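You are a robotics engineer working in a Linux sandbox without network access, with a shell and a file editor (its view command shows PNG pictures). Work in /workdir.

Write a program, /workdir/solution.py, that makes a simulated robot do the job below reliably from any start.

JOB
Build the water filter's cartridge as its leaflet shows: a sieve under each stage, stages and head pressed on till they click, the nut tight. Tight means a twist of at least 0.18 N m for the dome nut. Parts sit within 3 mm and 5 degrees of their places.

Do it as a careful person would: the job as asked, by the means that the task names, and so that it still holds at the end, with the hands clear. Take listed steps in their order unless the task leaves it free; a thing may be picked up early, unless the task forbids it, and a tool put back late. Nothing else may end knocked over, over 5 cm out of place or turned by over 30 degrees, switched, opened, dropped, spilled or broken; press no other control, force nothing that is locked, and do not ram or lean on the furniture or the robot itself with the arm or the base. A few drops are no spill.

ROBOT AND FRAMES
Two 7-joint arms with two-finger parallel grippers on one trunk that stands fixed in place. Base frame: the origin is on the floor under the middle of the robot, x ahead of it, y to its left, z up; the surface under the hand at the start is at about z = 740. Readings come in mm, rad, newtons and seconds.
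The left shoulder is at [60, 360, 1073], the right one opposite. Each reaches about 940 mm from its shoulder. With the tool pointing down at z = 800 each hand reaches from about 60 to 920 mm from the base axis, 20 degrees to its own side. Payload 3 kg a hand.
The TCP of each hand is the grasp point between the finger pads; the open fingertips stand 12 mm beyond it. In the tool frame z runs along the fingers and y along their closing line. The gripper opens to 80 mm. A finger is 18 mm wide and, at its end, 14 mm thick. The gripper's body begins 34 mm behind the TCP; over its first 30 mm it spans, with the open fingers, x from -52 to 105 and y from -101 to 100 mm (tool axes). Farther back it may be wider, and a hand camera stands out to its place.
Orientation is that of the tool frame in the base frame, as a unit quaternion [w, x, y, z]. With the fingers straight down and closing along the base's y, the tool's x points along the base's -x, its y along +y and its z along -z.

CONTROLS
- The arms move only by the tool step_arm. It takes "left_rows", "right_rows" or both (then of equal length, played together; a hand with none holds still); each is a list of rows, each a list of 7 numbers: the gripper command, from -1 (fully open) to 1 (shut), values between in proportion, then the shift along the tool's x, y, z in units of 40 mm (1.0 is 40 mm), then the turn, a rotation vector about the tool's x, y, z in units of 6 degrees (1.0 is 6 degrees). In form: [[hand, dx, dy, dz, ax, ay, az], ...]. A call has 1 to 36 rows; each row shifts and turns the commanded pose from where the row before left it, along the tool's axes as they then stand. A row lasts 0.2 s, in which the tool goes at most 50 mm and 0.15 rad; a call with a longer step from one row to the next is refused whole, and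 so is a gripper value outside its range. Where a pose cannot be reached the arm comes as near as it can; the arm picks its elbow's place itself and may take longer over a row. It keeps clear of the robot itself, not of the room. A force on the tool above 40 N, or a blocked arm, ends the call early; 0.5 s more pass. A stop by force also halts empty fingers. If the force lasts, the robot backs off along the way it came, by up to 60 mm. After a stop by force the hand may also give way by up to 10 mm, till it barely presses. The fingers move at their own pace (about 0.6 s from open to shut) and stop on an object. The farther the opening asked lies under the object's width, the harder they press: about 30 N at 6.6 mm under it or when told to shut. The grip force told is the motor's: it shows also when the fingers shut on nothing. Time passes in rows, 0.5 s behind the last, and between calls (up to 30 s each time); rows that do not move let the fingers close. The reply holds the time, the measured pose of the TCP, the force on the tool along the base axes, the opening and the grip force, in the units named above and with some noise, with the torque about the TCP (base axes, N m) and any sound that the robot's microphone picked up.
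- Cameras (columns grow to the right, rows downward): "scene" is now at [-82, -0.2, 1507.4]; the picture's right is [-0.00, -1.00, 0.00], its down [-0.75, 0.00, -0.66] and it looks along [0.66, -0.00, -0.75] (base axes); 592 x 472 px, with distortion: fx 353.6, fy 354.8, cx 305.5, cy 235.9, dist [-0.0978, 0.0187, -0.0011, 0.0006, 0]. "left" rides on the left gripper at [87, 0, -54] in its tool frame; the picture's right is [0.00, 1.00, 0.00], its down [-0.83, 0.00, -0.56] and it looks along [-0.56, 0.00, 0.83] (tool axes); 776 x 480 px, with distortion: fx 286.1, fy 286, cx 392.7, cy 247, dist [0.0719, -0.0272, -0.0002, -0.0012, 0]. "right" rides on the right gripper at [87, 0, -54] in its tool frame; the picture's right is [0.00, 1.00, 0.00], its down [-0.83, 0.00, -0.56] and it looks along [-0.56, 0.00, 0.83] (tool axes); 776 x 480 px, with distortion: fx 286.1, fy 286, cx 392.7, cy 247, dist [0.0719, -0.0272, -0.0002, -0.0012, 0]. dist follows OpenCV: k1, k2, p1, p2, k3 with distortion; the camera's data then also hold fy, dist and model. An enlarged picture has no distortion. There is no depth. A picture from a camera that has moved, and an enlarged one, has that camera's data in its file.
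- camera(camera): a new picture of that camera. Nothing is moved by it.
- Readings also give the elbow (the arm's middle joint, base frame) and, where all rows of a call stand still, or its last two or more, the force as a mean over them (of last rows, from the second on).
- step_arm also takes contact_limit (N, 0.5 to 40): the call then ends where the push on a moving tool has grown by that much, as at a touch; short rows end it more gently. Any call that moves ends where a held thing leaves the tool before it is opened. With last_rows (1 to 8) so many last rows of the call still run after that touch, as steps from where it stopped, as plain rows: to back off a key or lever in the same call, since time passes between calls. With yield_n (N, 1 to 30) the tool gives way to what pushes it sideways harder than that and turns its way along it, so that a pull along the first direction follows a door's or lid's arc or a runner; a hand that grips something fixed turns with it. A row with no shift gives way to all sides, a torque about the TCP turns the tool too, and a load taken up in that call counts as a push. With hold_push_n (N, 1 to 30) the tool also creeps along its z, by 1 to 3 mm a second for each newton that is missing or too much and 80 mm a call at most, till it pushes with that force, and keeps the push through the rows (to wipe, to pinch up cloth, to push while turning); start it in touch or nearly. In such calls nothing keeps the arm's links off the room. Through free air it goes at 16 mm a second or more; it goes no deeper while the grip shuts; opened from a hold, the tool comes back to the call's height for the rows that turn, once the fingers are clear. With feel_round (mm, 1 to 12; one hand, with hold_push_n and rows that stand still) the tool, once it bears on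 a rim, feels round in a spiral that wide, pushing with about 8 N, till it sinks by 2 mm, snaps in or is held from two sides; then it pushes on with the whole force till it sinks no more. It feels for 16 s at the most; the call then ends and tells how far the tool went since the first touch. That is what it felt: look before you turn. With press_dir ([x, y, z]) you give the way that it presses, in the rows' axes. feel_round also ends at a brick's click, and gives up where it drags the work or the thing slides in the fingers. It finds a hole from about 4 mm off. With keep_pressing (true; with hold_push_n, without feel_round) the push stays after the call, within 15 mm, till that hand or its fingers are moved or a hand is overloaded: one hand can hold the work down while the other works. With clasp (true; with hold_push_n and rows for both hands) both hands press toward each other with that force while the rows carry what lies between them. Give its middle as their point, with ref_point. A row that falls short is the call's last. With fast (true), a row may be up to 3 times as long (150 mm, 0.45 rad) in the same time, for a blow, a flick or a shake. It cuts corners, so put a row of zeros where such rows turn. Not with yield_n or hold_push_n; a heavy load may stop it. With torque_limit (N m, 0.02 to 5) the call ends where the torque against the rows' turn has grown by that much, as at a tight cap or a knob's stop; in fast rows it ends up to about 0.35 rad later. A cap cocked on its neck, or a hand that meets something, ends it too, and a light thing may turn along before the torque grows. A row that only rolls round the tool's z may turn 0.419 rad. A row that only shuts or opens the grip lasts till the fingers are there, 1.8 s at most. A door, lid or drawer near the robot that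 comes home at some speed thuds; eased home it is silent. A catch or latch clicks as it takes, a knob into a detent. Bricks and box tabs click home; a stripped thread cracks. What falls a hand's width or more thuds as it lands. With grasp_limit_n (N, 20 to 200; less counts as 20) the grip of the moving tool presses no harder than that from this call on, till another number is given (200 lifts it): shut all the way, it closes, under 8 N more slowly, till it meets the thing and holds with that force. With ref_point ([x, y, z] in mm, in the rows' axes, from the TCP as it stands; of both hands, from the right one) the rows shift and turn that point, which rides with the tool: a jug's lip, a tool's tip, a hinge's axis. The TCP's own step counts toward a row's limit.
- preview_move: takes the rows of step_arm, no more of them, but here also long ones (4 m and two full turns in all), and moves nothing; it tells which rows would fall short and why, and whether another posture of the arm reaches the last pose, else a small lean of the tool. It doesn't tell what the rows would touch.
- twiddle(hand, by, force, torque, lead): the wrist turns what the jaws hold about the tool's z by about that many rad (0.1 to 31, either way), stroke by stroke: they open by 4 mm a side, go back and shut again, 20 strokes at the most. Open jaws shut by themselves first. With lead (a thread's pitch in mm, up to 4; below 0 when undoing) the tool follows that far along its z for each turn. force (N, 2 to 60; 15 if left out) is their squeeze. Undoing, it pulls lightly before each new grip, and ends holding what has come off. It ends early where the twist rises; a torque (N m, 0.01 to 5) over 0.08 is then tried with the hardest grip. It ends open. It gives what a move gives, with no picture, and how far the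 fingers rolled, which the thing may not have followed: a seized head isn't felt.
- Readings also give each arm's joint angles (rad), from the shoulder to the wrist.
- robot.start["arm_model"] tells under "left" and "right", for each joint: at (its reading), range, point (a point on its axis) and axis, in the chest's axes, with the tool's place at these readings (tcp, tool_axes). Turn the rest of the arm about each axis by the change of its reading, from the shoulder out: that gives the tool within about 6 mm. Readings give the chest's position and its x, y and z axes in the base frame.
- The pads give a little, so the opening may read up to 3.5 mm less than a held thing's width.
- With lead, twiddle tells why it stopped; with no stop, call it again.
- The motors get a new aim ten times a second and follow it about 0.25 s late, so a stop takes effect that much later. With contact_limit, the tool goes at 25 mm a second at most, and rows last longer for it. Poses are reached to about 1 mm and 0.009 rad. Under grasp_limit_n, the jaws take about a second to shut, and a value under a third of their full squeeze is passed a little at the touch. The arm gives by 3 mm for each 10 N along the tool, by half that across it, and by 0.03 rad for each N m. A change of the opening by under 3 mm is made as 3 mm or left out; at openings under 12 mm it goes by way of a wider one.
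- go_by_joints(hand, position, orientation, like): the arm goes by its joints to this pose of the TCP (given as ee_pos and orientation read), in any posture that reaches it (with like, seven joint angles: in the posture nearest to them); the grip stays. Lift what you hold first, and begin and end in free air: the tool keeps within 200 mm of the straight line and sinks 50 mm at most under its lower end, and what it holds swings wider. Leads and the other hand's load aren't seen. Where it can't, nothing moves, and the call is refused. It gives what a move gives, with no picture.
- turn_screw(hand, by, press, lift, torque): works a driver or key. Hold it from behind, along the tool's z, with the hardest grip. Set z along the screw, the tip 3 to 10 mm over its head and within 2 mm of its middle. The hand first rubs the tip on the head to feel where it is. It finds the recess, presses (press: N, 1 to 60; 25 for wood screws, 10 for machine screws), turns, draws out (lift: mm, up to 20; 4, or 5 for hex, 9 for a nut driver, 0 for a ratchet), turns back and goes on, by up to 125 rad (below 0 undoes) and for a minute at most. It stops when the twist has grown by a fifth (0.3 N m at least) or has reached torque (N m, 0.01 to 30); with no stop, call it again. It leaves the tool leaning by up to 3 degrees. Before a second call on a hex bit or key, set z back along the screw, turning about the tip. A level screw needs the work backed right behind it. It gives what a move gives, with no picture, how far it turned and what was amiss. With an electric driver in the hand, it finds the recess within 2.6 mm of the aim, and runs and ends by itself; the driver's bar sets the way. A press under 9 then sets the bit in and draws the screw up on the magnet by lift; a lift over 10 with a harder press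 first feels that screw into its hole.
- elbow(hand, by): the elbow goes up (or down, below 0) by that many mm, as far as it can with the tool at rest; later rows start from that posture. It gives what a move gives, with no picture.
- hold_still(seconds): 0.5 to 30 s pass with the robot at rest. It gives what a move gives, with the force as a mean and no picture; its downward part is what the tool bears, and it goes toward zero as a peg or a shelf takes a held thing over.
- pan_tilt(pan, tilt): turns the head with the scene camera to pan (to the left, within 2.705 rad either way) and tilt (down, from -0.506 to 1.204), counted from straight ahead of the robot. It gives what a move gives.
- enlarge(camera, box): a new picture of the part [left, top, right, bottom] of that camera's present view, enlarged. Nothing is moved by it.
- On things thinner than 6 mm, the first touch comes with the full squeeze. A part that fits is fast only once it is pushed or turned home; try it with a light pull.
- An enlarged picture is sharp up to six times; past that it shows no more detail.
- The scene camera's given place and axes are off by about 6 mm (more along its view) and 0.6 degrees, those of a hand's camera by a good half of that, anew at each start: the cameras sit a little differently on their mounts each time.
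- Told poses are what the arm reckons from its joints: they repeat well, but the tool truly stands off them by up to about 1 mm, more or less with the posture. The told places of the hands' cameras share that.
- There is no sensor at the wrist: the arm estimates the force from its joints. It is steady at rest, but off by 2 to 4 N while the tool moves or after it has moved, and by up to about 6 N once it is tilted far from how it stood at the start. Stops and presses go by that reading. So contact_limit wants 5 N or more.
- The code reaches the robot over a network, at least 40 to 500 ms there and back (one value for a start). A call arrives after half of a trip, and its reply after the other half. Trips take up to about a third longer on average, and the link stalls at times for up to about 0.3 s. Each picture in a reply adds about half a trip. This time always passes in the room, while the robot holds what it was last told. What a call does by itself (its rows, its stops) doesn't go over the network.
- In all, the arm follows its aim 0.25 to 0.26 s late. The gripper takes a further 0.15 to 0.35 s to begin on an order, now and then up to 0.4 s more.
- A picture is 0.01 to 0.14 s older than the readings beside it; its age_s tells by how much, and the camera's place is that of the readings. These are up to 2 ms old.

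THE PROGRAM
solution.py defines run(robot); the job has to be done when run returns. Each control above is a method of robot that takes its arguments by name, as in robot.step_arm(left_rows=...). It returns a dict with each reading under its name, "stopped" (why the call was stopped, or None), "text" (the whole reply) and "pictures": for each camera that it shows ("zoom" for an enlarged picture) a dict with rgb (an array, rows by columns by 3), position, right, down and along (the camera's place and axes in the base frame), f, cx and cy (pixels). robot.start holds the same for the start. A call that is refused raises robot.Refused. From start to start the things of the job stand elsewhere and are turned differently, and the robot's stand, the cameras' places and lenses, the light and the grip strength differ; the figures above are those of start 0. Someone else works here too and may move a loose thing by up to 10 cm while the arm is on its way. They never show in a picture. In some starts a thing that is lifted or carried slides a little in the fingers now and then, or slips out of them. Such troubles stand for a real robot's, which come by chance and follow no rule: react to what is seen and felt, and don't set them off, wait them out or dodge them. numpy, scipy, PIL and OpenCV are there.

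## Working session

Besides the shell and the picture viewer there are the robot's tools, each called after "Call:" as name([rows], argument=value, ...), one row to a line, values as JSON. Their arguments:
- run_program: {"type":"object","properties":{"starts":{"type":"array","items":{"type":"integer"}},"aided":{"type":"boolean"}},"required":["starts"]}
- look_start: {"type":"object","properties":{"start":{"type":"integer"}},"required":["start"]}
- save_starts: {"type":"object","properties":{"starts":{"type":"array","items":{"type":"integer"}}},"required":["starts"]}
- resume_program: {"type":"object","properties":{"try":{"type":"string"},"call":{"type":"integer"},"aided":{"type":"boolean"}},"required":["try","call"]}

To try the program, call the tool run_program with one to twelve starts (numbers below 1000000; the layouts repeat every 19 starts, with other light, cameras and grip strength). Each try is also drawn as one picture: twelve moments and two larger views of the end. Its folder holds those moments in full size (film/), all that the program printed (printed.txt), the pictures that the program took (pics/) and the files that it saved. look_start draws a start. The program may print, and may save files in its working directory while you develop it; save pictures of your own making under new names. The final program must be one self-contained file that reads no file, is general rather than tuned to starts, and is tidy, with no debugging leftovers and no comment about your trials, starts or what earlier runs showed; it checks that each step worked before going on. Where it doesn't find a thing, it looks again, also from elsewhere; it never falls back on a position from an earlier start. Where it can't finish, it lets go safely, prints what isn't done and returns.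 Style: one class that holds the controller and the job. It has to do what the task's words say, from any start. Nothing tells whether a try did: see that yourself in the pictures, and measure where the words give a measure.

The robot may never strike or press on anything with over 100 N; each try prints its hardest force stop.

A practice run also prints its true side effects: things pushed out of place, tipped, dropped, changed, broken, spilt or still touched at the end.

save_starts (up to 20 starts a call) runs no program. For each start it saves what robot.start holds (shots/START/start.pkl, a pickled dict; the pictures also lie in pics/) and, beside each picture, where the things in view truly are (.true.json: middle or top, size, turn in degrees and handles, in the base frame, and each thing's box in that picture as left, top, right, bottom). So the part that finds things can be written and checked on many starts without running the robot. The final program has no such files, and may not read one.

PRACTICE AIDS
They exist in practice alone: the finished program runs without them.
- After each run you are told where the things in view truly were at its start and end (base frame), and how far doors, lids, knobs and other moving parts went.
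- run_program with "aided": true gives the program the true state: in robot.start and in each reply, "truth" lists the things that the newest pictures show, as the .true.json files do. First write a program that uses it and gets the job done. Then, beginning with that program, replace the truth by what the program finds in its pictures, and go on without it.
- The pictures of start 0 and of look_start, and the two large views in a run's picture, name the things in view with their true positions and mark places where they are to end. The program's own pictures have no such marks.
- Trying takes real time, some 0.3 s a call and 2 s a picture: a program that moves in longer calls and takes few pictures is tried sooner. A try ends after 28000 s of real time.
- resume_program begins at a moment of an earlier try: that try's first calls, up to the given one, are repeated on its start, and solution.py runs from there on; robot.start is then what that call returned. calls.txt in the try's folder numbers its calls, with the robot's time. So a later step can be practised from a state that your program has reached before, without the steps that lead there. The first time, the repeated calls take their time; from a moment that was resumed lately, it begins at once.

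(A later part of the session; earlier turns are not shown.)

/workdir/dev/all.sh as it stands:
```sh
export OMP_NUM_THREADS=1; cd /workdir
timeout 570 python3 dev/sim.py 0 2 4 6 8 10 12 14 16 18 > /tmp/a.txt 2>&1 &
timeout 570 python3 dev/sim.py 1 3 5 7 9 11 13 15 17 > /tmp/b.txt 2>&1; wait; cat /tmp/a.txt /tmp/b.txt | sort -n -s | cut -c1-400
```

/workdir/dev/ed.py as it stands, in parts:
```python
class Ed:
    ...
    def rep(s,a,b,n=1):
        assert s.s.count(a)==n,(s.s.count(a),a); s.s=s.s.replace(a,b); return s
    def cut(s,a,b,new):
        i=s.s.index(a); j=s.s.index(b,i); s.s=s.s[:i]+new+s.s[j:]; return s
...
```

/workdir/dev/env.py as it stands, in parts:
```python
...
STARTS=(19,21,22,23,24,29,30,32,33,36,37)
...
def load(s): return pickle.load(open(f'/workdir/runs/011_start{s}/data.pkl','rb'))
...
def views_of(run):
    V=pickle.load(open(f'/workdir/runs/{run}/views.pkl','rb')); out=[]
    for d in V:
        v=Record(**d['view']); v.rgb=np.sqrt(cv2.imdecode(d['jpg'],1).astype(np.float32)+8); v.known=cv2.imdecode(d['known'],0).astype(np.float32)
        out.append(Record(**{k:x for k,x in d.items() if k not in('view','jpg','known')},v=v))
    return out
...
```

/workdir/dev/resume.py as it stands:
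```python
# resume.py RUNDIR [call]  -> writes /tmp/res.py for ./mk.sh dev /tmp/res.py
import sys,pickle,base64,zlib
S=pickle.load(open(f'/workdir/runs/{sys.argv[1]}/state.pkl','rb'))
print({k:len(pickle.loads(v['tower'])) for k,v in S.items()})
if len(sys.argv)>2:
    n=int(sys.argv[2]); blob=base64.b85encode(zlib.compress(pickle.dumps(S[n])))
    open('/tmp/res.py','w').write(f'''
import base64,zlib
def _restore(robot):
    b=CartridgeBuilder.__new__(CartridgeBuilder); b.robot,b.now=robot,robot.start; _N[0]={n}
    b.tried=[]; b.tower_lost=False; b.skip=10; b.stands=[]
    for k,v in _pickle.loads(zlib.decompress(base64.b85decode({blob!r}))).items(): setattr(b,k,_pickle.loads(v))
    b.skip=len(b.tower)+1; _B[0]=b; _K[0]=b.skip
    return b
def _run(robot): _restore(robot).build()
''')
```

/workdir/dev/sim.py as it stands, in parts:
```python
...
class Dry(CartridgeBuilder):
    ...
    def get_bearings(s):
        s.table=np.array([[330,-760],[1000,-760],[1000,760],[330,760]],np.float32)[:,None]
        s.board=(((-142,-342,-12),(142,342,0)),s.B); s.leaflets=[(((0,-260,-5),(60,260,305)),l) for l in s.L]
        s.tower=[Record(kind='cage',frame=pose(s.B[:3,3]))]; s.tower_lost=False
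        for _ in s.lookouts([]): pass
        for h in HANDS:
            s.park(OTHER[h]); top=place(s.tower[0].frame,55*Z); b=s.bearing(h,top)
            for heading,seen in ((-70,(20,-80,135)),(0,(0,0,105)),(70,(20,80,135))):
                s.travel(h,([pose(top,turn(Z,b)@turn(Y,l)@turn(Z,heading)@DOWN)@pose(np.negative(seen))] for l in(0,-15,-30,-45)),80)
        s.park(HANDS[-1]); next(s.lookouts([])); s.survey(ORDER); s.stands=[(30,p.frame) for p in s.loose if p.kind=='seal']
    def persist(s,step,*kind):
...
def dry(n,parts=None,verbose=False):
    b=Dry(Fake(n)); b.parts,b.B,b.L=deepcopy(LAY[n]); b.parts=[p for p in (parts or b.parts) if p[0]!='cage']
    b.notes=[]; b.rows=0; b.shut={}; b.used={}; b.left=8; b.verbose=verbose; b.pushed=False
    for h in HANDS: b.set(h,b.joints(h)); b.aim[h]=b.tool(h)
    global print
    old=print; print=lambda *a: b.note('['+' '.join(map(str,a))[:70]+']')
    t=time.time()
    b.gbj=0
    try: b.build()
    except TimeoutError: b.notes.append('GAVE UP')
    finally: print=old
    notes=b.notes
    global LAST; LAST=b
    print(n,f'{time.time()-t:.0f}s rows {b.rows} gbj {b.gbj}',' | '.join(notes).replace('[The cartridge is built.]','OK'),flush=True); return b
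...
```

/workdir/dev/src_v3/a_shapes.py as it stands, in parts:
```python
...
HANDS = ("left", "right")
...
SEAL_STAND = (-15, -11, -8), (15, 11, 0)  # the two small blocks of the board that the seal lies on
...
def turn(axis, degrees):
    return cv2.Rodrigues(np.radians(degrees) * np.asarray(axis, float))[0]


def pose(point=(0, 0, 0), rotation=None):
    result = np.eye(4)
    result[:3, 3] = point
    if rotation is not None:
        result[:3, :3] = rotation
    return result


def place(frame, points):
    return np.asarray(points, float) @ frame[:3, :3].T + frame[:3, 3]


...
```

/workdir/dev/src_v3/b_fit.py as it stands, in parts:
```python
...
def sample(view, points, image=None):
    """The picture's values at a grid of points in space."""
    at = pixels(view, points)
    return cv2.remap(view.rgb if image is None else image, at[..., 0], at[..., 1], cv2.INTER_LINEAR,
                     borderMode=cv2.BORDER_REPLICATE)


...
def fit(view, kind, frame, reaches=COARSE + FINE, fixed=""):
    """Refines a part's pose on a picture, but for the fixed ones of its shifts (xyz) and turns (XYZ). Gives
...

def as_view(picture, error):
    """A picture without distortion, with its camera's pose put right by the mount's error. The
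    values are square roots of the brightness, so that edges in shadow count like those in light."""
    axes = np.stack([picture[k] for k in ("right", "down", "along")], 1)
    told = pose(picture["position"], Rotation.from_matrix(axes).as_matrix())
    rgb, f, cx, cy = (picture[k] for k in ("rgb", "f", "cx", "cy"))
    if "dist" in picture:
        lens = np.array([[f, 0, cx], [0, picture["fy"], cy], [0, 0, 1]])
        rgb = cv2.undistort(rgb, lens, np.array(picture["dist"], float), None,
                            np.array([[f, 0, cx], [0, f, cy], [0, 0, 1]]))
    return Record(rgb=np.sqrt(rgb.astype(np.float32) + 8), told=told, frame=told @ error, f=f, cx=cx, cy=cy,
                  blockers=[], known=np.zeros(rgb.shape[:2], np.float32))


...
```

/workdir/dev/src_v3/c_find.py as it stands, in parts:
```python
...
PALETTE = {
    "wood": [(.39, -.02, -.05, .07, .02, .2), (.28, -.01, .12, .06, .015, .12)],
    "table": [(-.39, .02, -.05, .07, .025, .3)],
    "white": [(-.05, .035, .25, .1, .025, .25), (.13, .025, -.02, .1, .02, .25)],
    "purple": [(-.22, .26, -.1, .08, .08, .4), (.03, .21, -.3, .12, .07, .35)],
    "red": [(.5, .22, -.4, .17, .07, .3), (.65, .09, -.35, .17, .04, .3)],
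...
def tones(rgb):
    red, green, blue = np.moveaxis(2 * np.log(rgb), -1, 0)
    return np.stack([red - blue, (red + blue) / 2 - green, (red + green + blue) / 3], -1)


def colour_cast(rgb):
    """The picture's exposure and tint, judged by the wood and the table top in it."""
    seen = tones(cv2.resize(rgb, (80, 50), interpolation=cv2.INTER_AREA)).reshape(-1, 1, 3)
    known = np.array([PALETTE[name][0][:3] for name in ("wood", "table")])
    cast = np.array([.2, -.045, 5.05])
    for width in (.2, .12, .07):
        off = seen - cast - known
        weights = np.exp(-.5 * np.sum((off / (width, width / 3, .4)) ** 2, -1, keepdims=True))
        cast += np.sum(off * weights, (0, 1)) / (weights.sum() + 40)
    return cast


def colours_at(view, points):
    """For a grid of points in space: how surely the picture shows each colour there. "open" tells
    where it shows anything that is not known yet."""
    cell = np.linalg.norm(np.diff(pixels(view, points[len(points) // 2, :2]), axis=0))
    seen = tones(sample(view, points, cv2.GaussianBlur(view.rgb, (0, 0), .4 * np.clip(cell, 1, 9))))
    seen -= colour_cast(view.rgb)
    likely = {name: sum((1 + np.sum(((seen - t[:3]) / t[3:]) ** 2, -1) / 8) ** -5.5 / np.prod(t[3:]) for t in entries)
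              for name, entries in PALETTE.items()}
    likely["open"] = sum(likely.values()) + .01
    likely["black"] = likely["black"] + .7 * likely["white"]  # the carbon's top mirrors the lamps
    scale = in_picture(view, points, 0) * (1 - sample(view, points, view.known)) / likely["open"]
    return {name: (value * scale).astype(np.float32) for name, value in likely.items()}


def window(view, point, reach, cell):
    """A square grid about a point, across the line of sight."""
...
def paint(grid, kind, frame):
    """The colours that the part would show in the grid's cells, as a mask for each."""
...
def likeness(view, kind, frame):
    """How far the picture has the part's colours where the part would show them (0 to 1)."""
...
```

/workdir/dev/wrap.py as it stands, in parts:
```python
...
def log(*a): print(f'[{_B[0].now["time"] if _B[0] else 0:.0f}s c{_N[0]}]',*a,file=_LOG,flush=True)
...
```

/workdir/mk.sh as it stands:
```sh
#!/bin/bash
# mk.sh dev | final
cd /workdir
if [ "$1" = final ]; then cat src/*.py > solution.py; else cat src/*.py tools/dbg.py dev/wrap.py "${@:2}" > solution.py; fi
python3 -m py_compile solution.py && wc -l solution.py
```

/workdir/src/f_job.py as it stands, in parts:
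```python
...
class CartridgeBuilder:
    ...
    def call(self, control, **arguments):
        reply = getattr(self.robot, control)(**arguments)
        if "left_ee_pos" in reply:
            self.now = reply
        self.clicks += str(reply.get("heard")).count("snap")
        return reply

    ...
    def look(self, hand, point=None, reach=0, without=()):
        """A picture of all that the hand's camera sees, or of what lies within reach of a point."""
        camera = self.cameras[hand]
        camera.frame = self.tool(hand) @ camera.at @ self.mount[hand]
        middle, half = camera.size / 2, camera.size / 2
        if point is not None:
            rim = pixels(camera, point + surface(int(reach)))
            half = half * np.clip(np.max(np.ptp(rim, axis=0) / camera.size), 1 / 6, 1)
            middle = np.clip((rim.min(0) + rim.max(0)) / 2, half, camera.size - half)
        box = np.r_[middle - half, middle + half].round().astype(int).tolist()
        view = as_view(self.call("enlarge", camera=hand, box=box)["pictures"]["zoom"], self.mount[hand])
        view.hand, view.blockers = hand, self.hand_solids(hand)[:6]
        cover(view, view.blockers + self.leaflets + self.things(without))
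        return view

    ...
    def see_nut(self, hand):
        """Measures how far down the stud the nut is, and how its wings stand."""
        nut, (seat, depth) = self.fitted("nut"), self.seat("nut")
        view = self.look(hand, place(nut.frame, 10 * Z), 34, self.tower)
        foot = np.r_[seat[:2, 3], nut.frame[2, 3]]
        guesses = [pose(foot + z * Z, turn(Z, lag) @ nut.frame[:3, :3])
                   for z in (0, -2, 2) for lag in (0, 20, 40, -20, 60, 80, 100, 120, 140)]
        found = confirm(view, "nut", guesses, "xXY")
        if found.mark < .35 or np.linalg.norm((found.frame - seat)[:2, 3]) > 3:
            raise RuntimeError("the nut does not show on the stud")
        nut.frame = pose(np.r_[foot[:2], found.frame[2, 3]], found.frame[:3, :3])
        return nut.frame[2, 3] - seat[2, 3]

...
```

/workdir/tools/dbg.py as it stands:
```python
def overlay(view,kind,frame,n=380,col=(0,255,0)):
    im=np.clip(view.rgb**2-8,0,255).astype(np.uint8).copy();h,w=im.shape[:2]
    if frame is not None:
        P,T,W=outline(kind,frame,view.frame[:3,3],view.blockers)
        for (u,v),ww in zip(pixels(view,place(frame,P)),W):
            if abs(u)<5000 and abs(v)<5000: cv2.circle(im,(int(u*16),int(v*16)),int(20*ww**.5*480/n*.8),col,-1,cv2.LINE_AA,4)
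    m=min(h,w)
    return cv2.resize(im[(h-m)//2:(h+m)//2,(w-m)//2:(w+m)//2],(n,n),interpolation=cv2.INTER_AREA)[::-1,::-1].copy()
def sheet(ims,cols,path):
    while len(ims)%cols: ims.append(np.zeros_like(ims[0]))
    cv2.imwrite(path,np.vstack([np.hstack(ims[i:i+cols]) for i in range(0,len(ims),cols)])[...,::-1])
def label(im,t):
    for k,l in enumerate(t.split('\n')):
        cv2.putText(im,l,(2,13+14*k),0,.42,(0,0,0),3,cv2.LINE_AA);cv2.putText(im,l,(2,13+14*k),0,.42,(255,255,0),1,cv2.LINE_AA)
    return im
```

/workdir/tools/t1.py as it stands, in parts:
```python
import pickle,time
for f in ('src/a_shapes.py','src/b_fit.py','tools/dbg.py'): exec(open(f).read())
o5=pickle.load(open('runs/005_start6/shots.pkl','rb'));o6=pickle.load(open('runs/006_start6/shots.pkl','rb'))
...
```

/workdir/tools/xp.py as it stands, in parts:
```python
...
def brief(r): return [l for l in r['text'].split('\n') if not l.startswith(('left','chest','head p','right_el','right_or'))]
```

```bash
cd /workdir && cat > /tmp/t.py <<'E'
exec(open('/workdir/dev/env.py').read())
for s in range(0,19,2):
    S=pickle.load(open(f'shots/{s}/start.pkl','rb'))
    print(s,[colour_cast(as_view(S['pictures'][h],np.eye(4)).rgb) for h in HANDS])
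from collections import defaultdict
R=defaultdict(list)
for d in views_of('013_start20'):
    R[d.v.hand,d.tag].append(colour_cast(d.v.rgb))
for k,v in sorted(R.items()): print(k,len(v),np.median(v,0),np.min(v,0),np.max(v,0))
for s in STARTS[:6]:
    D=load(s); print(s,{k:(type(v).__name__,len(v)) for k,v in D.items() if hasattr(v,'__len__')})
E
OMP_NUM_THREADS=1 python3 /tmp/t.py; ls runs | tr '\n' ' '
```

```text
0 [array([ 0.21, -0.04,  5.13]), array([ 0.12, -0.07,  5.04])]
2 [array([ 0.11, -0.05,  5.26]), array([ 0.03, -0.06,  5.06])]
4 [array([ 0.17, -0.05,  4.97]), array([ 0.15, -0.03,  5.09])]
6 [array([ 0.22, -0.04,  5.12]), array([ 0.25, -0.06,  5.21])]
8 [array([ 0.24, -0.05,  5.04]), array([ 0.4 , -0.02,  5.18])]
10 [array([ 0.1 , -0.05,  5.13]), array([ 0.16, -0.05,  5.19])]
12 [array([ 0.23, -0.04,  5.04]), array([ 0.22, -0.04,  5.16])]
14 [array([ 0.21, -0.07,  4.94]), array([ 0.24, -0.06,  5.03])]
16 [array([ 0.27, -0.04,  5.05]), array([ 0.25, -0.03,  5.  ])]
18 [array([ 0.21, -0.05,  5.24]), array([ 0.17, -0.06,  5.14])]
('left', 'check_seated') 3 [ 0.22 -0.05  5.07] [ 0.21 -0.05  4.95] [ 0.25 -0.04  5.08]
('left', 'hunt') 6 [ 0.21 -0.04  5.17] [ 0.18 -0.06  5.03] [ 0.26 -0.03  5.22]
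('left', 'inspect') 7 [ 0.27 -0.04  4.98] [ 0.23 -0.04  4.87] [ 0.31 -0.03  5.02]
('left', 'mount') 4 [ 0.25 -0.05  5.09] [ 0.2  -0.05  4.99] [ 0.28 -0.03  5.14]
('left', 'see_load') 4 [ 0.23 -0.05  5.01] [ 0.22 -0.05  4.99] [ 0.24 -0.05  5.07]
('left', 'tower') 4 [ 0.23 -0.05  5.08] [ 0.23 -0.05  5.02] [ 0.27 -0.05  5.14]
('right', 'check_seated') 1 [ 0.3  -0.04  5.04] [ 0.3  -0.04  5.04] [ 0.3  -0.04  5.04]
('right', 'hunt') 19 [ 0.26 -0.03  5.08] [ 0.24 -0.04  4.98] [ 0.31 -0.03  5.16]
('right', 'inspect') 9 [ 0.3  -0.03  4.97] [ 0.29 -0.04  4.86] [ 0.4  -0.03  5.08]
('right', 'mount') 4 [ 0.31 -0.04  5.03] [ 0.3  -0.04  5.01] [ 0.32 -0.03  5.05]
('right', 'see_load') 7 [ 0.28 -0.04  5.03] [ 0.25 -0.04  4.97] [ 0.31 -0.03  5.08]
('right', 'tower') 6 [ 0.3  -0.04  5.1 ] [ 0.3  -0.04  4.99] [ 0.33 -0.04  5.13]
19 {'joints': ('list', 11), 'model': ('dict', 2), 'start': ('dict', 24), 'left': ('dict', 9), 'left_tool': ('ndarray', 4), 'left_full': ('dict', 12), 'right': ('dict', 9), 'right_tool': ('ndarray', 4), 'right_full': ('dict', 12), 'truth': ('list', 16), 'parts': ('list', 13), 'calright': ('list', 3), 'calleft': ('list', 3), 'scene': ('dict', 12), 'end': ('dict', 24), 'scenezoom': ('dict', 9)}
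21 {'joints': ('list', 11), 'model': ('dict', 2), 'start': ('dict', 24), 'left': ('dict', 9), 'left_tool': ('ndarray', 4), 'left_full': ('dict', 12), 'right': ('dict', 9), 'right_tool': ('ndarray', 4), 'right_full': ('dict', 12), 'truth': ('list', 15), 'parts': ('list', 13), 'calright': ('list', 3), 'calleft': ('list', 3), 'scene': ('dict', 12), 'end': ('dict', 25), 'scenezoom': ('dict', 9)}
22 {'joints': ('list', 11), 'model': ('dict', 2), 'start': ('dict', 24), 'left': ('dict', 9), 'left_tool': ('ndarray', 4), 'left_full': ('dict', 12), 'right': ('dict', 9), 'right_tool': ('ndarray', 4), 'right_full': ('dict', 12), 'truth': ('list', 16), 'parts': ('list', 13), 'calright': ('list', 3), 'calleft': ('list', 3), 'scene': ('dict', 12), 'end': ('dict', 24), 'scenezoom': ('dict', 9)}
23 {'joints': ('list', 11), 'model': ('dict', 2), 'start': ('dict', 24), 'left': ('dict', 9), 'left_tool': ('ndarray', 4), 'left_full': ('dict', 12), 'right': ('dict', 9), 'right_tool': ('ndarray', 4), 'right_full': ('dict', 12), 'truth': ('list', 16), 'parts': ('list', 13), 'calright': ('list', 3), 'calleft': ('list', 3), 'scene': ('dict', 12), 'end': ('dict', 24), 'scenezoom': ('dict', 9)}
24 {'joints': ('list', 11), 'model': ('dict', 2), 'start': ('dict', 24), 'left': ('dict', 9), 'left_tool': ('ndarray', 4), 'left_full': ('dict', 12), 'right': ('dict', 9), 'right_tool': ('ndarray', 4), 'right_full': ('dict', 12), 'truth': ('list', 16), 'parts': ('list', 13), 'calright': ('list', 3), 'calleft': ('list', 3), 'scene': ('dict', 12), 'end': ('dict', 24), 'scenezoom': ('dict', 9)}
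29 {'joints': ('list', 11), 'model': ('dict', 2), 'start': ('dict', 24), 'left': ('dict', 9), 'left_tool': ('ndarray', 4), 'left_full': ('dict', 12), 'right': ('dict', 9), 'right_tool': ('ndarray', 4), 'right_full': ('dict', 12), 'truth': ('list', 16), 'parts': ('list', 13), 'calright': ('list', 3), 'calleft': ('list', 3), 'scene': ('dict', 12), 'end': ('dict', 24), 'scenezoom': ('dict', 9)}
002_start6 003_start6 004_start6 005_start6 006_start6 007_start6 008_start6 009_start6 010_start6 011_start19 011_start21 011_start22 011_start23 011_start24 011_start29 011_start30 011_start32 011_start33 011_start36 011_start37 012_start25 013_start20 013_start25 014_start20 015_start20 016_start20 017_start20 018_start20 019_start20 020_start20 021_start20 022_start20 
```

```bash
cd /workdir && cat > /tmp/e.py <<'E'
exec(open('/workdir/dev/ed.py').read())
with Ed('src/c_find.py') as e:
    e.cut('def colour_cast(rgb):','def colours_at','''def colour_cast(rgb, usual=None):
    """The picture's tint and exposure, judged by the wood and the table top in it. A close-up may show
    little of these, so it keeps near to the camera's usual cast."""
    seen = tones(cv2.resize(rgb, (80, 50), interpolation=cv2.INTER_AREA)).reshape(-1, 1, 3)
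    known = np.array([PALETTE[name][0][:3] for name in ("wood", "table")])
    cast, leeway = np.array([.2, -.045, 5.05] if usual is None else usual), np.array([.05, .012, .3])
    for width in (.2, .12, .07):
        off = seen - cast - known
        weights = np.exp(-.5 * np.sum((off / (width, width / 3, .4)) ** 2, -1, keepdims=True))
        cast += np.sum(off * weights, (0, 1)) / (weights.sum() + 40)
        if usual is not None:
            cast = cast.clip(usual - leeway, usual + leeway)
    return cast


''')
    e.rep("seen -= colour_cast(view.rgb)","seen -= view.cast")
with Ed('src/b_fit.py') as e:
    e.rep("def as_view(picture, error):","def as_view(picture, error, usual_cast=None):")
    e.rep('''    return Record(rgb=np.sqrt(rgb.astype(np.float32) + 8), told=told, frame=told @ error, f=f, cx=cx, cy=cy,
''','''    rgb = np.sqrt(rgb.astype(np.float32) + 8)
    return Record(rgb=rgb, cast=colour_cast(rgb, usual_cast), told=told, frame=told @ error, f=f, cx=cx, cy=cy,
''')
with Ed('src/f_job.py') as e:
    e.rep('''        view = as_view(self.call("enlarge", camera=hand, box=box)["pictures"]["zoom"], self.mount[hand])
''','''        picture = self.call("enlarge", camera=hand, box=box)["pictures"]["zoom"]
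        view = as_view(picture, self.mount[hand], None if point is None else camera.cast)
        camera.cast = view.cast if point is None else camera.cast
''')
with Ed('dev/env.py') as e:
    e.rep("        out.append(Record(**{k:x","        v.cast=getattr(v,'cast',colour_cast(v.rgb))\n        out.append(Record(**{k:x")
with Ed('dev/resume.py') as e:
    e.rep("    b.skip=len(b.tower)+1;","    for c in b.cameras.values(): c.cast=getattr(c,'cast',np.array([.27,-.04,5.08]))\n    b.skip=len(b.tower)+1;")
with Ed('dev/sim.py') as e:
    e.rep("s.stands=[(30,p.frame) for","s.stands=[(SEAL_STAND,pose(p.frame[:3,3],s.B[:3,:3])) for")
    e.rep("    b.notes=[];","    b.now=dict(b.now,stopped=None); b.notes=[];")
E
python3 /tmp/e.py; cat > /tmp/t.py <<'E'
exec(open('/workdir/dev/env.py').read())
for d in views_of('022_start20'):
    if d.tag in('see_nut',) and d.n>21:
        G=[pose(d.guess[:3,3]+z*Z,turn(Z,lag)@d.guess[:3,:3]) for z in (0,) for lag in (0,12,24,36,48)]
        F=[fit(d.v,'nut',g,fixed='xXY') for g in G]; F.sort(key=lambda f:-f[1]); f=F[0]
        a=likeness(d.v,'nut',f[0]); d.v.cast=colour_cast(d.v.rgb,np.array([.28,-.035,5.1])); b=likeness(d.v,'nut',f[0])
        grid=window(d.v,place(f[0],10*Z),25,1); m=paint(grid,'nut',f[0])['white']>0
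        t=(tones(sample(d.v,grid.points))-d.v.cast)[m]
        print(d.n,round(a,2),round(b,2),d.v.cast,np.median(t,0),t.std(0))
E
OMP_NUM_THREADS=1 python3 /tmp/t.py
```

```text
22 0.88 0.86 [ 0.3  -0.03  5.02] [-0.02  0.05 -0.02] [0.05 0.02 0.2 ]
23 0.21 0.6 [ 0.33 -0.03  5.23] [ 0.03  0.05 -0.34] [0.09 0.01 0.26]
26 0.93 0.94 [ 0.33 -0.03  5.11] [-0.07  0.03  0.2 ] [0.07 0.01 0.31]
27 0.22 0.52 [ 0.33 -0.03  5.32] [ 0.    0.05 -0.4 ] [0.1  0.02 0.29]
30 0.84 0.89 [ 0.33 -0.03  5.19] [-0.08  0.03  0.17] [0.07 0.02 0.22]
31 0.11 0.63 [ 0.33 -0.03  5.19] [ 0.    0.04 -0.31] [0.08 0.01 0.29]
34 0.92 0.93 [ 0.33 -0.03  5.1 ] [-0.07  0.03  0.22] [0.07 0.01 0.3 ]
35 0.07 0.75 [ 0.33 -0.03  4.95] [-0.04  0.04 -0.08] [0.07 0.01 0.26]
38 0.73 0.83 [ 0.33 -0.03  5.26] [-0.08  0.03  0.13] [0.09 0.02 0.25]
39 0.1 0.76 [ 0.33 -0.03  5.04] [-0.04  0.04 -0.09] [0.08 0.01 0.28]
42 0.91 0.92 [ 0.33 -0.03  5.13] [-0.07  0.04  0.2 ] [0.06 0.01 0.25]
43 0.02 0.73 [ 0.33 -0.03  4.97] [-0.04  0.05 -0.05] [0.07 0.01 0.25]
```

```bash
cd /workdir && cat > /tmp/e.py <<'E'
exec(open('/workdir/dev/ed.py').read())
with Ed('src/f_job.py') as e:
    e.rep("for z in (0, -2, 2) for lag in (0, 20, 40, -20, 60, 80, 100, 120, 140)]","for z in (-.5, -2.5, 1.5) for lag in sorted(range(-72, 97, 12), key=abs)]")
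E
python3 /tmp/e.py; python3 dev/resume.py 020_start20 314 && ./mk.sh dev /tmp/res.py /tmp/t2.py; cat > dev/brief.py <<'E'
# brief.py RUN [from [to]] : the log without the plain steps
import sys,re,glob
for run in sys.argv[1].split(','):
    d=sorted(glob.glob(f'/workdir/runs/*{run}'))[-1]; a=int(sys.argv[2]) if len(sys.argv)>2 else None; b=int(sys.argv[3]) if len(sys.argv)>3 else 1e9
    print('==',d.split('/')[-1])
    for l in open(d+'/log.txt'):
        m=re.match(r'\[(\d+)s c(\d+)\]',l); l=re.sub(r' +',' ',l.rstrip()).replace('[ ','[').replace("{'contact_limit': ",'{cl').replace("{'torque_limit': ",'{tl').replace('stopped in row','row').replace(' (right hand)','').replace(' (left hand)','')
        if a is None:
            if not m or re.search(r'!|FAILED|plan|real|set_down|lay_out|survey|check_top|find_tower',l): print(l[:170])
        elif m and a<=int(m[2])<=b: print(re.sub(r' Mz \S+ \S+','',l)[:170] if len(sys.argv)<5 else l[:170])
E
```

```text
{296: 11, 314: 12, 415: 12}
1805 solution.py
```

Call:
resume_program(try="020_start20", call=314)

```text
start 20: the program ran to its end; ended at 804 s after 107 calls; force stops 0; side effects: none; picture: runs/023_start20/film.png
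truly, at the start (base frame, mm): sieve disc middle [669.0, 40.0, 758.0], turned -95.0 degrees; sieve disc middle [671.0, 125.0, 758.0], turned -95.0 degrees; sieve disc middle [549.0, 99.0, 758.0], turned -109.0 degrees; sieve disc middle [617.0, 197.0, 758.0], turned -169.0 degrees; rubber seal middle [567.0, -212.0, 762.0], turned -95.0 degrees; ceramic dome middle [743.0, -238.0, 774.0], turned 90.0 degrees; clay bead stage middle [668.0, -459.0, 763.0], turned -131.0 degrees; sand stage middle [785.0, -110.0, 775.0], turned -171.0 degrees; zeolite stage middle [766.0, -348.0, 775.0], turned -173.0 degrees; carbon stage middle [743.0, 196.0, 775.0], turned -59.0 degrees; cartridge head middle [652.0, -210.0, 793.0], turned -95.0 degrees; dome nut middle [747.0, -454.0, 750.0], turned 163.0 degrees; mineral stone cage middle [663.0, -85.0, 784.0], turned -95.0 degrees; filter cartridge leaflet middle [921.0, -333.0, 873.0], turned -94.0 degrees; filter parts board middle [663.0, -85.0, 750.0], turned -95.0 degrees
truly, at the end (base frame, mm): sieve disc middle [661.0, -85.0, 914.0], turned -110.0 degrees; sieve disc middle [661.0, -84.0, 808.0], turned -131.0 degrees; sieve disc middle [662.0, -85.0, 844.0], turned -115.0 degrees; sieve disc middle [660.0, -86.0, 879.0], turned 170.0 degrees; rubber seal middle [661.0, -85.0, 974.0], turned -90.0 degrees; ceramic dome middle [661.0, -85.0, 999.0], turned 64.0 degrees; clay bead stage middle [661.0, -85.0, 829.0], turned -91.0 degrees; sand stage middle [661.0, -85.0, 864.0], turned -175.0 degrees; zeolite stage middle [661.0, -85.0, 899.0], turned -149.0 degrees; carbon stage middle [661.0, -85.0, 934.0], turned -81.0 degrees; cartridge head middle [661.0, -85.0, 988.0], turned -114.0 degrees; dome nut middle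 [661.0, -85.0, 1032.0], turned -71.0 degrees
The cartridge is built.
```

```bash
cd /workdir; python3 dev/brief.py 023_start20 332 358; python3 dev/brief.py 023_start20 400 430 m; ./mk.sh dev
```

```text
== 023_start20
[645s c333] pick nut
[645s c333] plan nut ('right', 'w', 19, 'open', 41, 'lean', 0, 'slope', 0, 'heading', 16, 'tilt', None, 'spare', 0) 0.1s
[648s c334] step r 8 [421.1 -253.3 818.6] F [1.5 -1.8 1.5] w 40.6 0
[648s c335] seek#2 inspect nut mark 0.75 score 1489 at [421.1 -252.3 740.5] tilt 0.3 vs guess [0.5 -0. -0.6]
[652s c336] step r 1 [421.6 -253.2 793.4] F [-1.1 -0.7 1.4] w 40.6 0
[652s c337] step r 1 [420.3 -253. 789.1] F [-0.4 -1.3 2. ] w 40.6 0
[653s c338] step r 1 [421.5 -252.1 788.9] F [-1.2 -1.1 2.2] w 40.6 0
[655s c339] step r 7 {cl9} [421. -252. 754.5] F [0.3 -0.6 1.7] w 40.6 0
[656s c340] step r 1 [421. -252.1 754.6] F [0.3 -0.6 1.8] w 18.8 32
[658s c341] step r 5 [421.3 -251.9 804.8] F [1.4 -1. -0.1] w 18.8 32
[664s c342] step r 26 [664.1 -82.7 1085.6] F [0.6 0.2 0. ] w 18.8 32
[670s c343] step l 23 [629. -16.4 967. ] F [-0.5 -2. -0.2] w 79.9 0
[670s c344] tower#3 dome [660.8 -84.4 977.3] 0.57
[672s c345] step l 1 [638.9 -38.4 967.1] F [-0.9 -2. 0. ] w 79.9 0
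[675s c346] step l 11 {cl9} [658.1 -83.3 964.8] F [-0.3 -1.2 1. ] w 79.9 0
[676s c347] step l 1 {cl9} [660.1 -84.9 963.7] F [-1. -1.2 0.3] w 79.9 0
[677s c348] step l 1 {cl9} [660.4 -84.1 964.4] F [-0.6 -3.3 0.1] w 79.9 0
[678s c349] step l 1 [660.6 -84. 964.6] F [-0.3 -3.7 0.6] w 56.8 32
[678s c350] tower#4 dome [660.4 -84.8 976.5] 0.74
[678s c351] conf#5 see_load nut mark 0.68 at [663.5 -82.9 1070.7] tilt 1.3 vs guess [-0.1 -0.1 -0.7] 1
[678s c351] load [-0.6 -0. 14.9] axis [0.013, 0.008, -1.0]
[680s c352] step r 2 [664. -83.9 1055.7] F [1. 1. 1.] w 18.8 32
[681s c353] step r 1 [661.1 -84.4 1058.1] F [1.3 0.8 -0.4] w 18.8 32
[683s c354] step r 5 {cl7} [660.8 -84.5 1046.6] F [1.1 0.6 1.4] w 18.8 32
[684s c355] step r 1 {cl7} [660.8 -84.4 1046.7] F [1. 0.5 1.4] w 18.8 32
[684s c356] step r 1 {cl7} [660.8 -85.6 1046.9] F [1.1 0.6 1.1] w 18.8 32
[685s c357] step r 1 {cl7} [660.8 -85.4 1046.9] F [1.2 0.6 1. ] w 18.8 32
[687s c358] step r 7 {cl6} [660.9 -84.5 1043.3] F [0.5 0.1 2.6] w 18.2 32 row 7: touch
== 023_start20
[761s c400] step r 1 [660.6 -84.6 1033.9] F [1.9 0.4 3.2] Mz 0.26 0.09 w 18.8 32
[769s c401] step r 27 {tl0.37} [661. -84.6 1033.7] F [-0.1 2.1 1.6] Mz 0.37 0.14 w 18.8 32
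[770s c402] step r 1 [660.7 -84.9 1033.6] F [-0.6 0.3 1.1] Mz 0.34 0.24 w 51.8 0
[770s c403] conf#14 see_nut nut mark 0.64 at [660.8 -84.7 1022.2] tilt 0.0 vs guess [0.4 0. -0.3] 0
[770s c403] nut above seat 0.49
[774s c404] step r 13 [660.5 -84.7 1033.7] F [0.6 0. -0.4] Mz 0.38 0.29 w 51.8 0
[775s c405] step r 1 [660.7 -84.7 1034.1] F [0.9 0. 1.1] Mz 0.34 0.37 w 18.8 32
[781s c406] step r 27 {tl0.37} [660.9 -85.1 1033.7] F [0.6 -0.4 0.9] Mz 0.26 -0.07 w 18.2 32
[782s c407] step r 1 [660.5 -85.1 1033.6] F [-0.2 -0.7 0.4] Mz 0.25 0.17 w 52.1 0
[782s c408] conf#15 see_nut nut mark 0.64 at [660.8 -84.7 1021.6] tilt 0.0 vs guess [0.4 0.1 -0.1] 18
[782s c408] nut above seat -0.1
[786s c409] step r 13 [660.5 -84.3 1033.7] F [-0.4 -0.1 0.8] Mz 0.28 0.06 w 52.1 0
[787s c410] step r 1 [660.7 -84.4 1033.8] F [0.4 -0.2 1.5] Mz 0.34 -0.05 w 18.8 32
[788s c411] step r 27 {tl0.37} [661.2 -84.7 1033.8] F [0.8 -2. 1.5] Mz 0.23 0.02 w 18.8 32 row 2: the torque grew by the amount asked
[789s c412] step r 1 {tl0.37} [661.3 -84.7 1033.8] F [-0.3 -1. 2. ] Mz 0.16 0.19 w 18.5 32
[790s c413] step r 1 {tl0.37} [661.1 -84.5 1033.8] F [0.9 -0.3 0.7] Mz 0.16 0.28 w 17.8 32
[790s c414] step r 1 {tl0.37} [661.1 -84.3 1033.8] F [1.1 -1.2 0.5] Mz 0.03 0.24 w 17.8 32
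[791s c415] step r 1 {tl0.37} [661.1 -84.5 1033.8] F [1.1 -0.1 -0.1] Mz -0.05 0.36 w 17.8 32
[792s c416] step r 1 [661.2 -84.6 1033.8] F [1.5 -0.1 0.1] Mz 0.26 0.13 w 51.8 0
[792s c416] DONE tighten
[794s c417] step r 5 [661.7 -84.7 1093.1] F [0.5 -0.2 1.6] Mz 0.24 0.25 w 51.8 0
[797s c418] step r 11 [400.2 -450.4 1100.9] F [1.5 0.3 1.1] Mz 0.28 -0.02 w 51.8 0
[798s c419] step l 1 [660.6 -84.3 964.4] F [-0.6 -0.9 0.8] Mz 0.33 0.03 w 78.5 0
[800s c420] step l 4 [637. -29.2 967.4] F [-0.2 -1.1 0.3] Mz 0.13 -0.02 w 78.5 0
[804s c421] step l 14 [404.2 449.8 1104.9] F [-1. -1.4 -1.2] Mz 0.0 -0.06 w 78.5 0
[804s c421] DONE clear_hands
[804s c421] real 1181 cpu 15
1793 solution.py
```

Call:
run_program(starts=[43,46,38,40,51,56])

```text
start 43: the program ran to its end; ended at 1089 s after 507 calls; force stops 0; side effects: none; picture: runs/024_start43/film.png
truly, at the start (base frame, mm): sieve disc middle [516.0, 161.0, 758.0], turned -96.0 degrees; sieve disc middle [610.0, 197.0, 758.0], turned 97.0 degrees; sieve disc middle [366.0, 138.0, 747.0], turned -82.0 degrees; sieve disc middle [626.0, 374.0, 747.0], turned 2.0 degrees; rubber seal middle [522.0, -124.0, 762.0], turned -91.0 degrees; ceramic dome middle [604.0, -360.0, 768.0], turned -9.0 degrees; clay bead stage middle [494.0, -264.0, 775.0], turned -149.0 degrees; sand stage middle [529.0, 252.0, 775.0], turned 102.0 degrees; zeolite stage middle [737.0, -146.0, 775.0], turned 173.0 degrees; carbon stage middle [690.0, 287.0, 775.0], turned -91.0 degrees; cartridge head middle [607.0, -116.0, 793.0], turned -91.0 degrees; dome nut middle [673.0, -366.0, 750.0], turned 116.0 degrees; mineral stone cage middle [609.0, 9.0, 784.0], turned -91.0 degrees; filter parts board middle [609.0, 9.0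, 750.0], turned -91.0 degrees; filter cartridge leaflet middle [879.0, -221.0, 873.0], turned -91.0 degrees; syrup stand leaflet middle [888.0, 228.0, 873.0], turned -91.0 degrees
truly, at the end (base frame, mm): sieve disc middle [615.0, 11.0, 914.0], turned -84.0 degrees; sieve disc middle [615.0, 11.0, 808.0], turned 64.0 degrees; sieve disc middle [616.0, 11.0, 879.0], turned 29.0 degrees; rubber seal middle [614.0, 11.0, 974.0], turned -87.0 degrees; ceramic dome middle [615.0, 11.0, 999.0], turned 27.0 degrees; clay bead stage middle [614.0, 11.0, 829.0], turned -130.0 degrees; sand stage middle [614.0, 11.0, 864.0], turned 84.0 degrees; zeolite stage middle [614.0, 11.0, 899.0], turned -169.0 degrees; carbon stage middle [614.0, 11.0, 934.0], turned -124.0 degrees; cartridge head middle [614.0, 11.0, 988.0], turned -101.0 degrees; dome nut middle [614.0, 11.0, 1033.0], turned 144.0 degrees
Setback: the fingers did not close on the sieve.
Setback: the nut does not show on the stud.
Setback: the nut does not show on the stud.
Setback: the nut does not show on the stud.
Setback: the nut does not show on the stud.
Setback: the nut does not show on the stud.
Setback: the nut does not show on the stud.
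Setback: the nut does not show on the stud.
Setback: the nut does not show on the stud.
Not done: tightening the nut

start 46: the program ran to its end; ended at 902 s after 470 calls; force stops 0; side effects: none; picture: runs/024_start46/film.png
truly, at the start (base frame, mm): sieve disc middle [465.0, 169.0, 747.0], turned 46.0 degrees; sieve disc middle [585.0, 228.0, 758.0], turned -153.0 degrees; sieve disc middle [659.0, 206.0, 758.0], turned 102.0 degrees; sieve disc middle [606.0, 438.0, 747.0], turned -37.0 degrees; rubber seal middle [596.0, -78.0, 762.0], turned -86.0 degrees; ceramic dome middle [575.0, -206.0, 774.0], turned 7.0 degrees; clay bead stage middle [779.0, -234.0, 775.0], turned -144.0 degrees; sand stage middle [613.0, 329.0, 775.0], turned -139.0 degrees; zeolite stage middle [790.0, 3.0, 775.0], turned -72.0 degrees; carbon stage middle [737.0, 400.0, 775.0], turned -71.0 degrees; cartridge head middle [681.0, -62.0, 793.0], turned -86.0 degrees; dome nut middle [816.0, -136.0, 762.0], turned -171.0 degrees; mineral stone cage middle [673.0, 63.0, 784.0], turned -86.0 degrees; filter parts board middle [673.0, 63.0, 750.0], turned -86.0 degrees; filter cartridge leaflet middle [956.0, -133.0, 873.0], turned -86.0 degrees
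truly, at the end (base frame, mm): sieve disc middle [672.0, 61.0, 879.0], turned 46.0 degrees; sieve disc middle [671.0, 62.0, 844.0], turned 152.0 degrees; sieve disc middle [672.0, 61.0, 808.0], turned 120.0 degrees; sieve disc middle [672.0, 62.0, 914.0], turned -77.0 degrees; rubber seal middle [672.0, 61.0, 974.0], turned -79.0 degrees; ceramic dome middle [672.0, 61.0, 999.0], turned 27.0 degrees; clay bead stage middle [672.0, 61.0, 829.0], turned -124.0 degrees; sand stage middle [672.0, 61.0, 864.0], turned -165.0 degrees; zeolite stage middle [672.0, 61.0, 899.0], turned -64.0 degrees; carbon stage middle [672.0, 61.0, 934.0], turned -97.0 degrees; cartridge head middle [672.0, 61.0, 988.0], turned -71.0 degrees; dome nut middle [672.0, 61.0, 1039.0], turned 88.0 degrees
Setback: the nut is not where it was.
Setback: the wrist cannot turn the nut.
Setback: the wrist cannot turn the nut.
Setback: the wrist cannot turn the nut.
Setback: the wrist cannot turn the nut.
Setback: the wrist cannot turn the nut.
Setback: the wrist cannot turn the nut.
Setback: the wrist cannot turn the nut.
Setback: the wrist cannot turn the nut.
Not done: tightening the nut

start 38: the program ran to its end; ended at 2 s after 16 calls; force stops 0; side effects: none; picture: runs/024_start38/film.png
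truly, at the start (base frame, mm): sieve disc middle [528.0, 190.0, 758.0], turned 51.0 degrees; sieve disc middle [621.0, 235.0, 758.0], turned -84.0 degrees; sieve disc middle [418.0, 145.0, 747.0], turned -149.0 degrees; sieve disc middle [505.0, 289.0, 758.0], turned 154.0 degrees; rubber seal middle [584.0, -116.0, 762.0], turned -84.0 degrees; ceramic dome middle [676.0, -250.0, 774.0], turned -112.0 degrees; clay bead stage middle [759.0, -339.0, 763.0], turned -152.0 degrees; sand stage middle [783.0, 19.0, 775.0], turned 25.0 degrees; zeolite stage middle [737.0, -131.0, 775.0], turned 155.0 degrees; carbon stage middle [642.0, 329.0, 775.0], turned -109.0 degrees; cartridge head middle [670.0, -146.0, 772.0], turned 9.0 degrees; dome nut middle [557.0, -257.0, 762.0], turned 100.0 degrees; mineral stone cage middle [654.0, 27.0, 784.0], turned -84.0 degrees; filter parts board middle [654.0, 27.0, 750.0], turned -84.0 degrees
truly, at the end (base frame, mm): sieve disc middle [528.0, 190.0, 758.0], turned 51.0 degrees; sieve disc middle [621.0, 235.0, 758.0], turned -84.0 degrees; sieve disc middle [418.0, 145.0, 747.0], turned -149.0 degrees; sieve disc middle [505.0, 289.0, 758.0], turned 154.0 degrees; rubber seal middle [584.0, -116.0, 762.0], turned -84.0 degrees; ceramic dome middle [676.0, -250.0, 774.0], turned -112.0 degrees; clay bead stage middle [759.0, -339.0, 763.0], turned -152.0 degrees; sand stage middle [783.0, 19.0, 775.0], turned 25.0 degrees; zeolite stage middle [737.0, -131.0, 775.0], turned 155.0 degrees; carbon stage middle [642.0, 329.0, 775.0], turned -109.0 degrees; cartridge head middle [670.0, -146.0, 772.0], turned 9.0 degrees; dome nut middle [557.0, -257.0, 762.0], turned 100.0 degrees; mineral stone cage middle [654.0, 27.0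, 784.0], turned -84.0 degrees; filter parts board middle [654.0, 27.0, 750.0], turned -84.0 degrees
Setback: -1.005 is not a number from -1 to 1.
Setback: -1.005 is not a number from -1 to 1.
Setback: -1.005 is not a number from -1 to 1.
Setback: -1.005 is not a number from -1 to 1.
Setback: -1.005 is not a number from -1 to 1.
Setback: -1.005 is not a number from -1 to 1.
Setback: -1.005 is not a number from -1 to 1.
Setback: -1.005 is not a number from -1 to 1.
Setback: -1.005 is not a number from -1 to 1.
Setback: -1.005 is not a number from -1 to 1.
Setback: -1.005 is not a number from -1 to 1.
Setback: -1.005 is not a number from -1 to 1.
Setback: -1.005 is not a number from -1 to 1.
Setback: -1.005 is not a number from -1 to 1.
Setback: -1.005 is not a number from -1 to 1.
Setback: -1.005 is not a number from -1 to 1.
Not done: finding the parts, laying the parts out, fitting the sieve, fitting the clay stage, fitting the sieve, fitting the sand stage, fitting the sieve, fitting the zeolite stage, fitting the sieve, fitting the carbon stage, fitting the head, fitting the seal, fitting the dome, fitting the nut, tightening the nut, clearing the hands

start 40: the program ran to its end; ended at 1369 s after 539 calls; force stops 0; side effects: none; picture: runs/024_start40/film.png
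truly, at the start (base frame, mm): sieve disc middle [498.0, -37.0, 747.0], turned 116.0 degrees; sieve disc middle [680.0, -9.0, 758.0], turned 101.0 degrees; sieve disc middle [579.0, -25.0, 758.0], turned -87.0 degrees; sieve disc middle [638.0, 159.0, 758.0], turned 55.0 degrees; rubber seal middle [601.0, -315.0, 762.0], turned -87.0 degrees; ceramic dome middle [682.0, -444.0, 774.0], turned 112.0 degrees; clay bead stage middle [802.0, -231.0, 775.0], turned -155.0 degrees; sand stage middle [762.0, -40.0, 775.0], turned 15.0 degrees; zeolite stage middle [818.0, -405.0, 775.0], turned -178.0 degrees; carbon stage middle [765.0, 130.0, 775.0], turned -144.0 degrees; cartridge head middle [685.0, -300.0, 793.0], turned -87.0 degrees; dome nut middle [856.0, -528.0, 748.0], turned 37.0 degrees; mineral stone cage middle [678.0, -175.0, 784.0], turned -87.0 degrees; filter parts board middle [678.0, -175.0, 750.0], turned -87.0 degrees
truly, at the end (base frame, mm): sieve disc middle [679.0, -174.0, 879.0], turned 101.0 degrees; sieve disc middle [678.0, -175.0, 808.0], turned -18.0 degrees; sieve disc middle [679.0, -174.0, 844.0], turned -130.0 degrees; sieve disc middle [678.0, -175.0, 914.0], turned 26.0 degrees; rubber seal middle [678.0, -174.0, 974.0], turned -88.0 degrees; ceramic dome middle [679.0, -175.0, 999.0], turned 140.0 degrees; clay bead stage middle [679.0, -174.0, 829.0], turned -153.0 degrees; sand stage middle [679.0, -174.0, 864.0], turned 1.0 degrees; zeolite stage middle [679.0, -174.0, 899.0], turned -161.0 degrees; carbon stage middle [679.0, -174.0, 934.0], turned -172.0 degrees; cartridge head middle [679.0, -174.0, 988.0], turned -119.0 degrees; dome nut middle [679.0, -174.0, 1032.0], turned 114.0 degrees
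Setback: the nut is not where it was.
Setback: the nut is not where it was.
Setback: the nut is not where it was.
The cartridge is built.

start 51: the program ran to its end; ended at 3 s after 16 calls; force stops 0; side effects: none; picture: runs/024_start51/film.png
truly, at the start (base frame, mm): sieve disc middle [694.0, 134.0, 758.0], turned -96.0 degrees; sieve disc middle [697.0, 220.0, 758.0], turned -96.0 degrees; sieve disc middle [628.0, 167.0, 758.0], turned -16.0 degrees; sieve disc middle [571.0, 313.0, 757.0], turned 106.0 degrees; rubber seal middle [588.0, -116.0, 762.0], turned -96.0 degrees; ceramic dome middle [807.0, -126.0, 774.0], turned -92.0 degrees; clay bead stage middle [699.0, -357.0, 769.0], turned 60.0 degrees; sand stage middle [668.0, 401.0, 768.0], turned -177.0 degrees; zeolite stage middle [806.0, -2.0, 775.0], turned 170.0 degrees; carbon stage middle [779.0, 339.0, 775.0], turned -83.0 degrees; cartridge head middle [469.0, -116.0, 760.0], turned -175.0 degrees; dome nut middle [620.0, -276.0, 762.0], turned -75.0 degrees; mineral stone cage middle [686.0, 10.0, 784.0], turned -96.0 degrees; filter parts board middle [686.0, 10.0, 750.0], turned -96.0 degrees; filter cartridge leaflet middle [936.0, -241.0, 873.0], turned -96.0 degrees
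truly, at the end (base frame, mm): sieve disc middle [694.0, 134.0, 758.0], turned -96.0 degrees; sieve disc middle [697.0, 220.0, 758.0], turned -96.0 degrees; sieve disc middle [628.0, 167.0, 758.0], turned -16.0 degrees; sieve disc middle [571.0, 313.0, 757.0], turned 106.0 degrees; rubber seal middle [588.0, -116.0, 762.0], turned -96.0 degrees; ceramic dome middle [807.0, -126.0, 774.0], turned -92.0 degrees; clay bead stage middle [699.0, -357.0, 769.0], turned 60.0 degrees; sand stage middle [668.0, 401.0, 768.0], turned -177.0 degrees; zeolite stage middle [806.0, -2.0, 775.0], turned 170.0 degrees; carbon stage middle [779.0, 339.0, 775.0], turned -83.0 degrees; cartridge head middle [469.0, -116.0, 760.0], turned -175.0 degrees; dome nut middle [620.0, -276.0, 762.0], turned -75.0 degrees; mineral stone cage middle [686.0, 10.0, 784.0], turned -96.0 degrees; filter parts board middle [686.0, 10.0, 750.0], turned -96.0 degrees; filter cartridge leaflet middle [936.0, -241.0, 873.0], turned -96.0 degrees
Setback: -1.0025 is not a number from -1 to 1.
Setback: -1.0025 is not a number from -1 to 1.
Setback: -1.0025 is not a number from -1 to 1.
Setback: -1.0025 is not a number from -1 to 1.
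Setback: -1.0025 is not a number from -1 to 1.
Setback: -1.0025 is not a number from -1 to 1.
Setback: -1.0025 is not a number from -1 to 1.
Setback: -1.0025 is not a number from -1 to 1.
Setback: -1.0025 is not a number from -1 to 1.
Setback: -1.0025 is not a number from -1 to 1.
Setback: -1.0025 is not a number from -1 to 1.
Setback: -1.0025 is not a number from -1 to 1.
Setback: -1.0025 is not a number from -1 to 1.
Setback: -1.0025 is not a number from -1 to 1.
Setback: -1.0025 is not a number from -1 to 1.
Setback: -1.0025 is not a number from -1 to 1.
Not done: finding the parts, laying the parts out, fitting the sieve, fitting the clay stage, fitting the sieve, fitting the sand stage, fitting the sieve, fitting the zeolite stage, fitting the sieve, fitting the carbon stage, fitting the head, fitting the seal, fitting the dome, fitting the nut, tightening the nut, clearing the hands

start 56: the program ran to its end; ended at 1269 s after 572 calls; force stops 0; side effects: none; picture: runs/024_start56/film.png
truly, at the start (base frame, mm): sieve disc middle [693.0, 74.0, 758.0], turned -96.0 degrees; sieve disc middle [698.0, 159.0, 758.0], turned -96.0 degrees; sieve disc middle [612.0, 113.0, 758.0], turned -96.0 degrees; sieve disc middle [541.0, 218.0, 747.0], turned 120.0 degrees; rubber seal middle [586.0, -176.0, 762.0], turned -96.0 degrees; ceramic dome middle [580.0, -276.0, 774.0], turned -25.0 degrees; clay bead stage middle [764.0, -286.0, 775.0], turned -105.0 degrees; sand stage middle [789.0, 124.0, 775.0], turned -96.0 degrees; zeolite stage middle [760.0, -429.0, 768.0], turned 59.0 degrees; carbon stage middle [832.0, 325.0, 769.0], turned -18.0 degrees; cartridge head middle [675.0, -205.0, 772.0], turned -14.0 degrees; dome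 nut middle [644.0, -405.0, 750.0], turned -21.0 degrees; mineral stone cage middle [685.0, -51.0, 784.0], turned -96.0 degrees; filter parts board middle [685.0, -51.0, 750.0], turned -96.0 degrees; filter cartridge leaflet middle [936.0, -337.0, 873.0], turned -97.0 degrees
truly, at the end (base frame, mm): sieve disc middle [686.0, -51.0, 879.0], turned -27.0 degrees; sieve disc middle [686.0, -50.0, 844.0], turned -113.0 degrees; sieve disc middle [687.0, -51.0, 808.0], turned -100.0 degrees; sieve disc middle [686.0, -51.0, 914.0], turned 100.0 degrees; rubber seal middle [687.0, -51.0, 974.0], turned -110.0 degrees; ceramic dome middle [686.0, -50.0, 999.0], turned -17.0 degrees; clay bead stage middle [686.0, -51.0, 829.0], turned -77.0 degrees; sand stage middle [686.0, -51.0, 864.0], turned -115.0 degrees; zeolite stage middle [686.0, -51.0, 899.0], turned 85.0 degrees; carbon stage middle [686.0, -51.0, 934.0], turned 37.0 degrees; cartridge head middle [686.0, -51.0, 988.0], turned -142.0 degrees; dome nut middle [686.0, -51.0, 1032.0], turned -88.0 degrees
Setback: the head is not where it was.
Setback: the nut is not where it was.
Setback: the right arm was stopped on its way.
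The cartridge is built.
```

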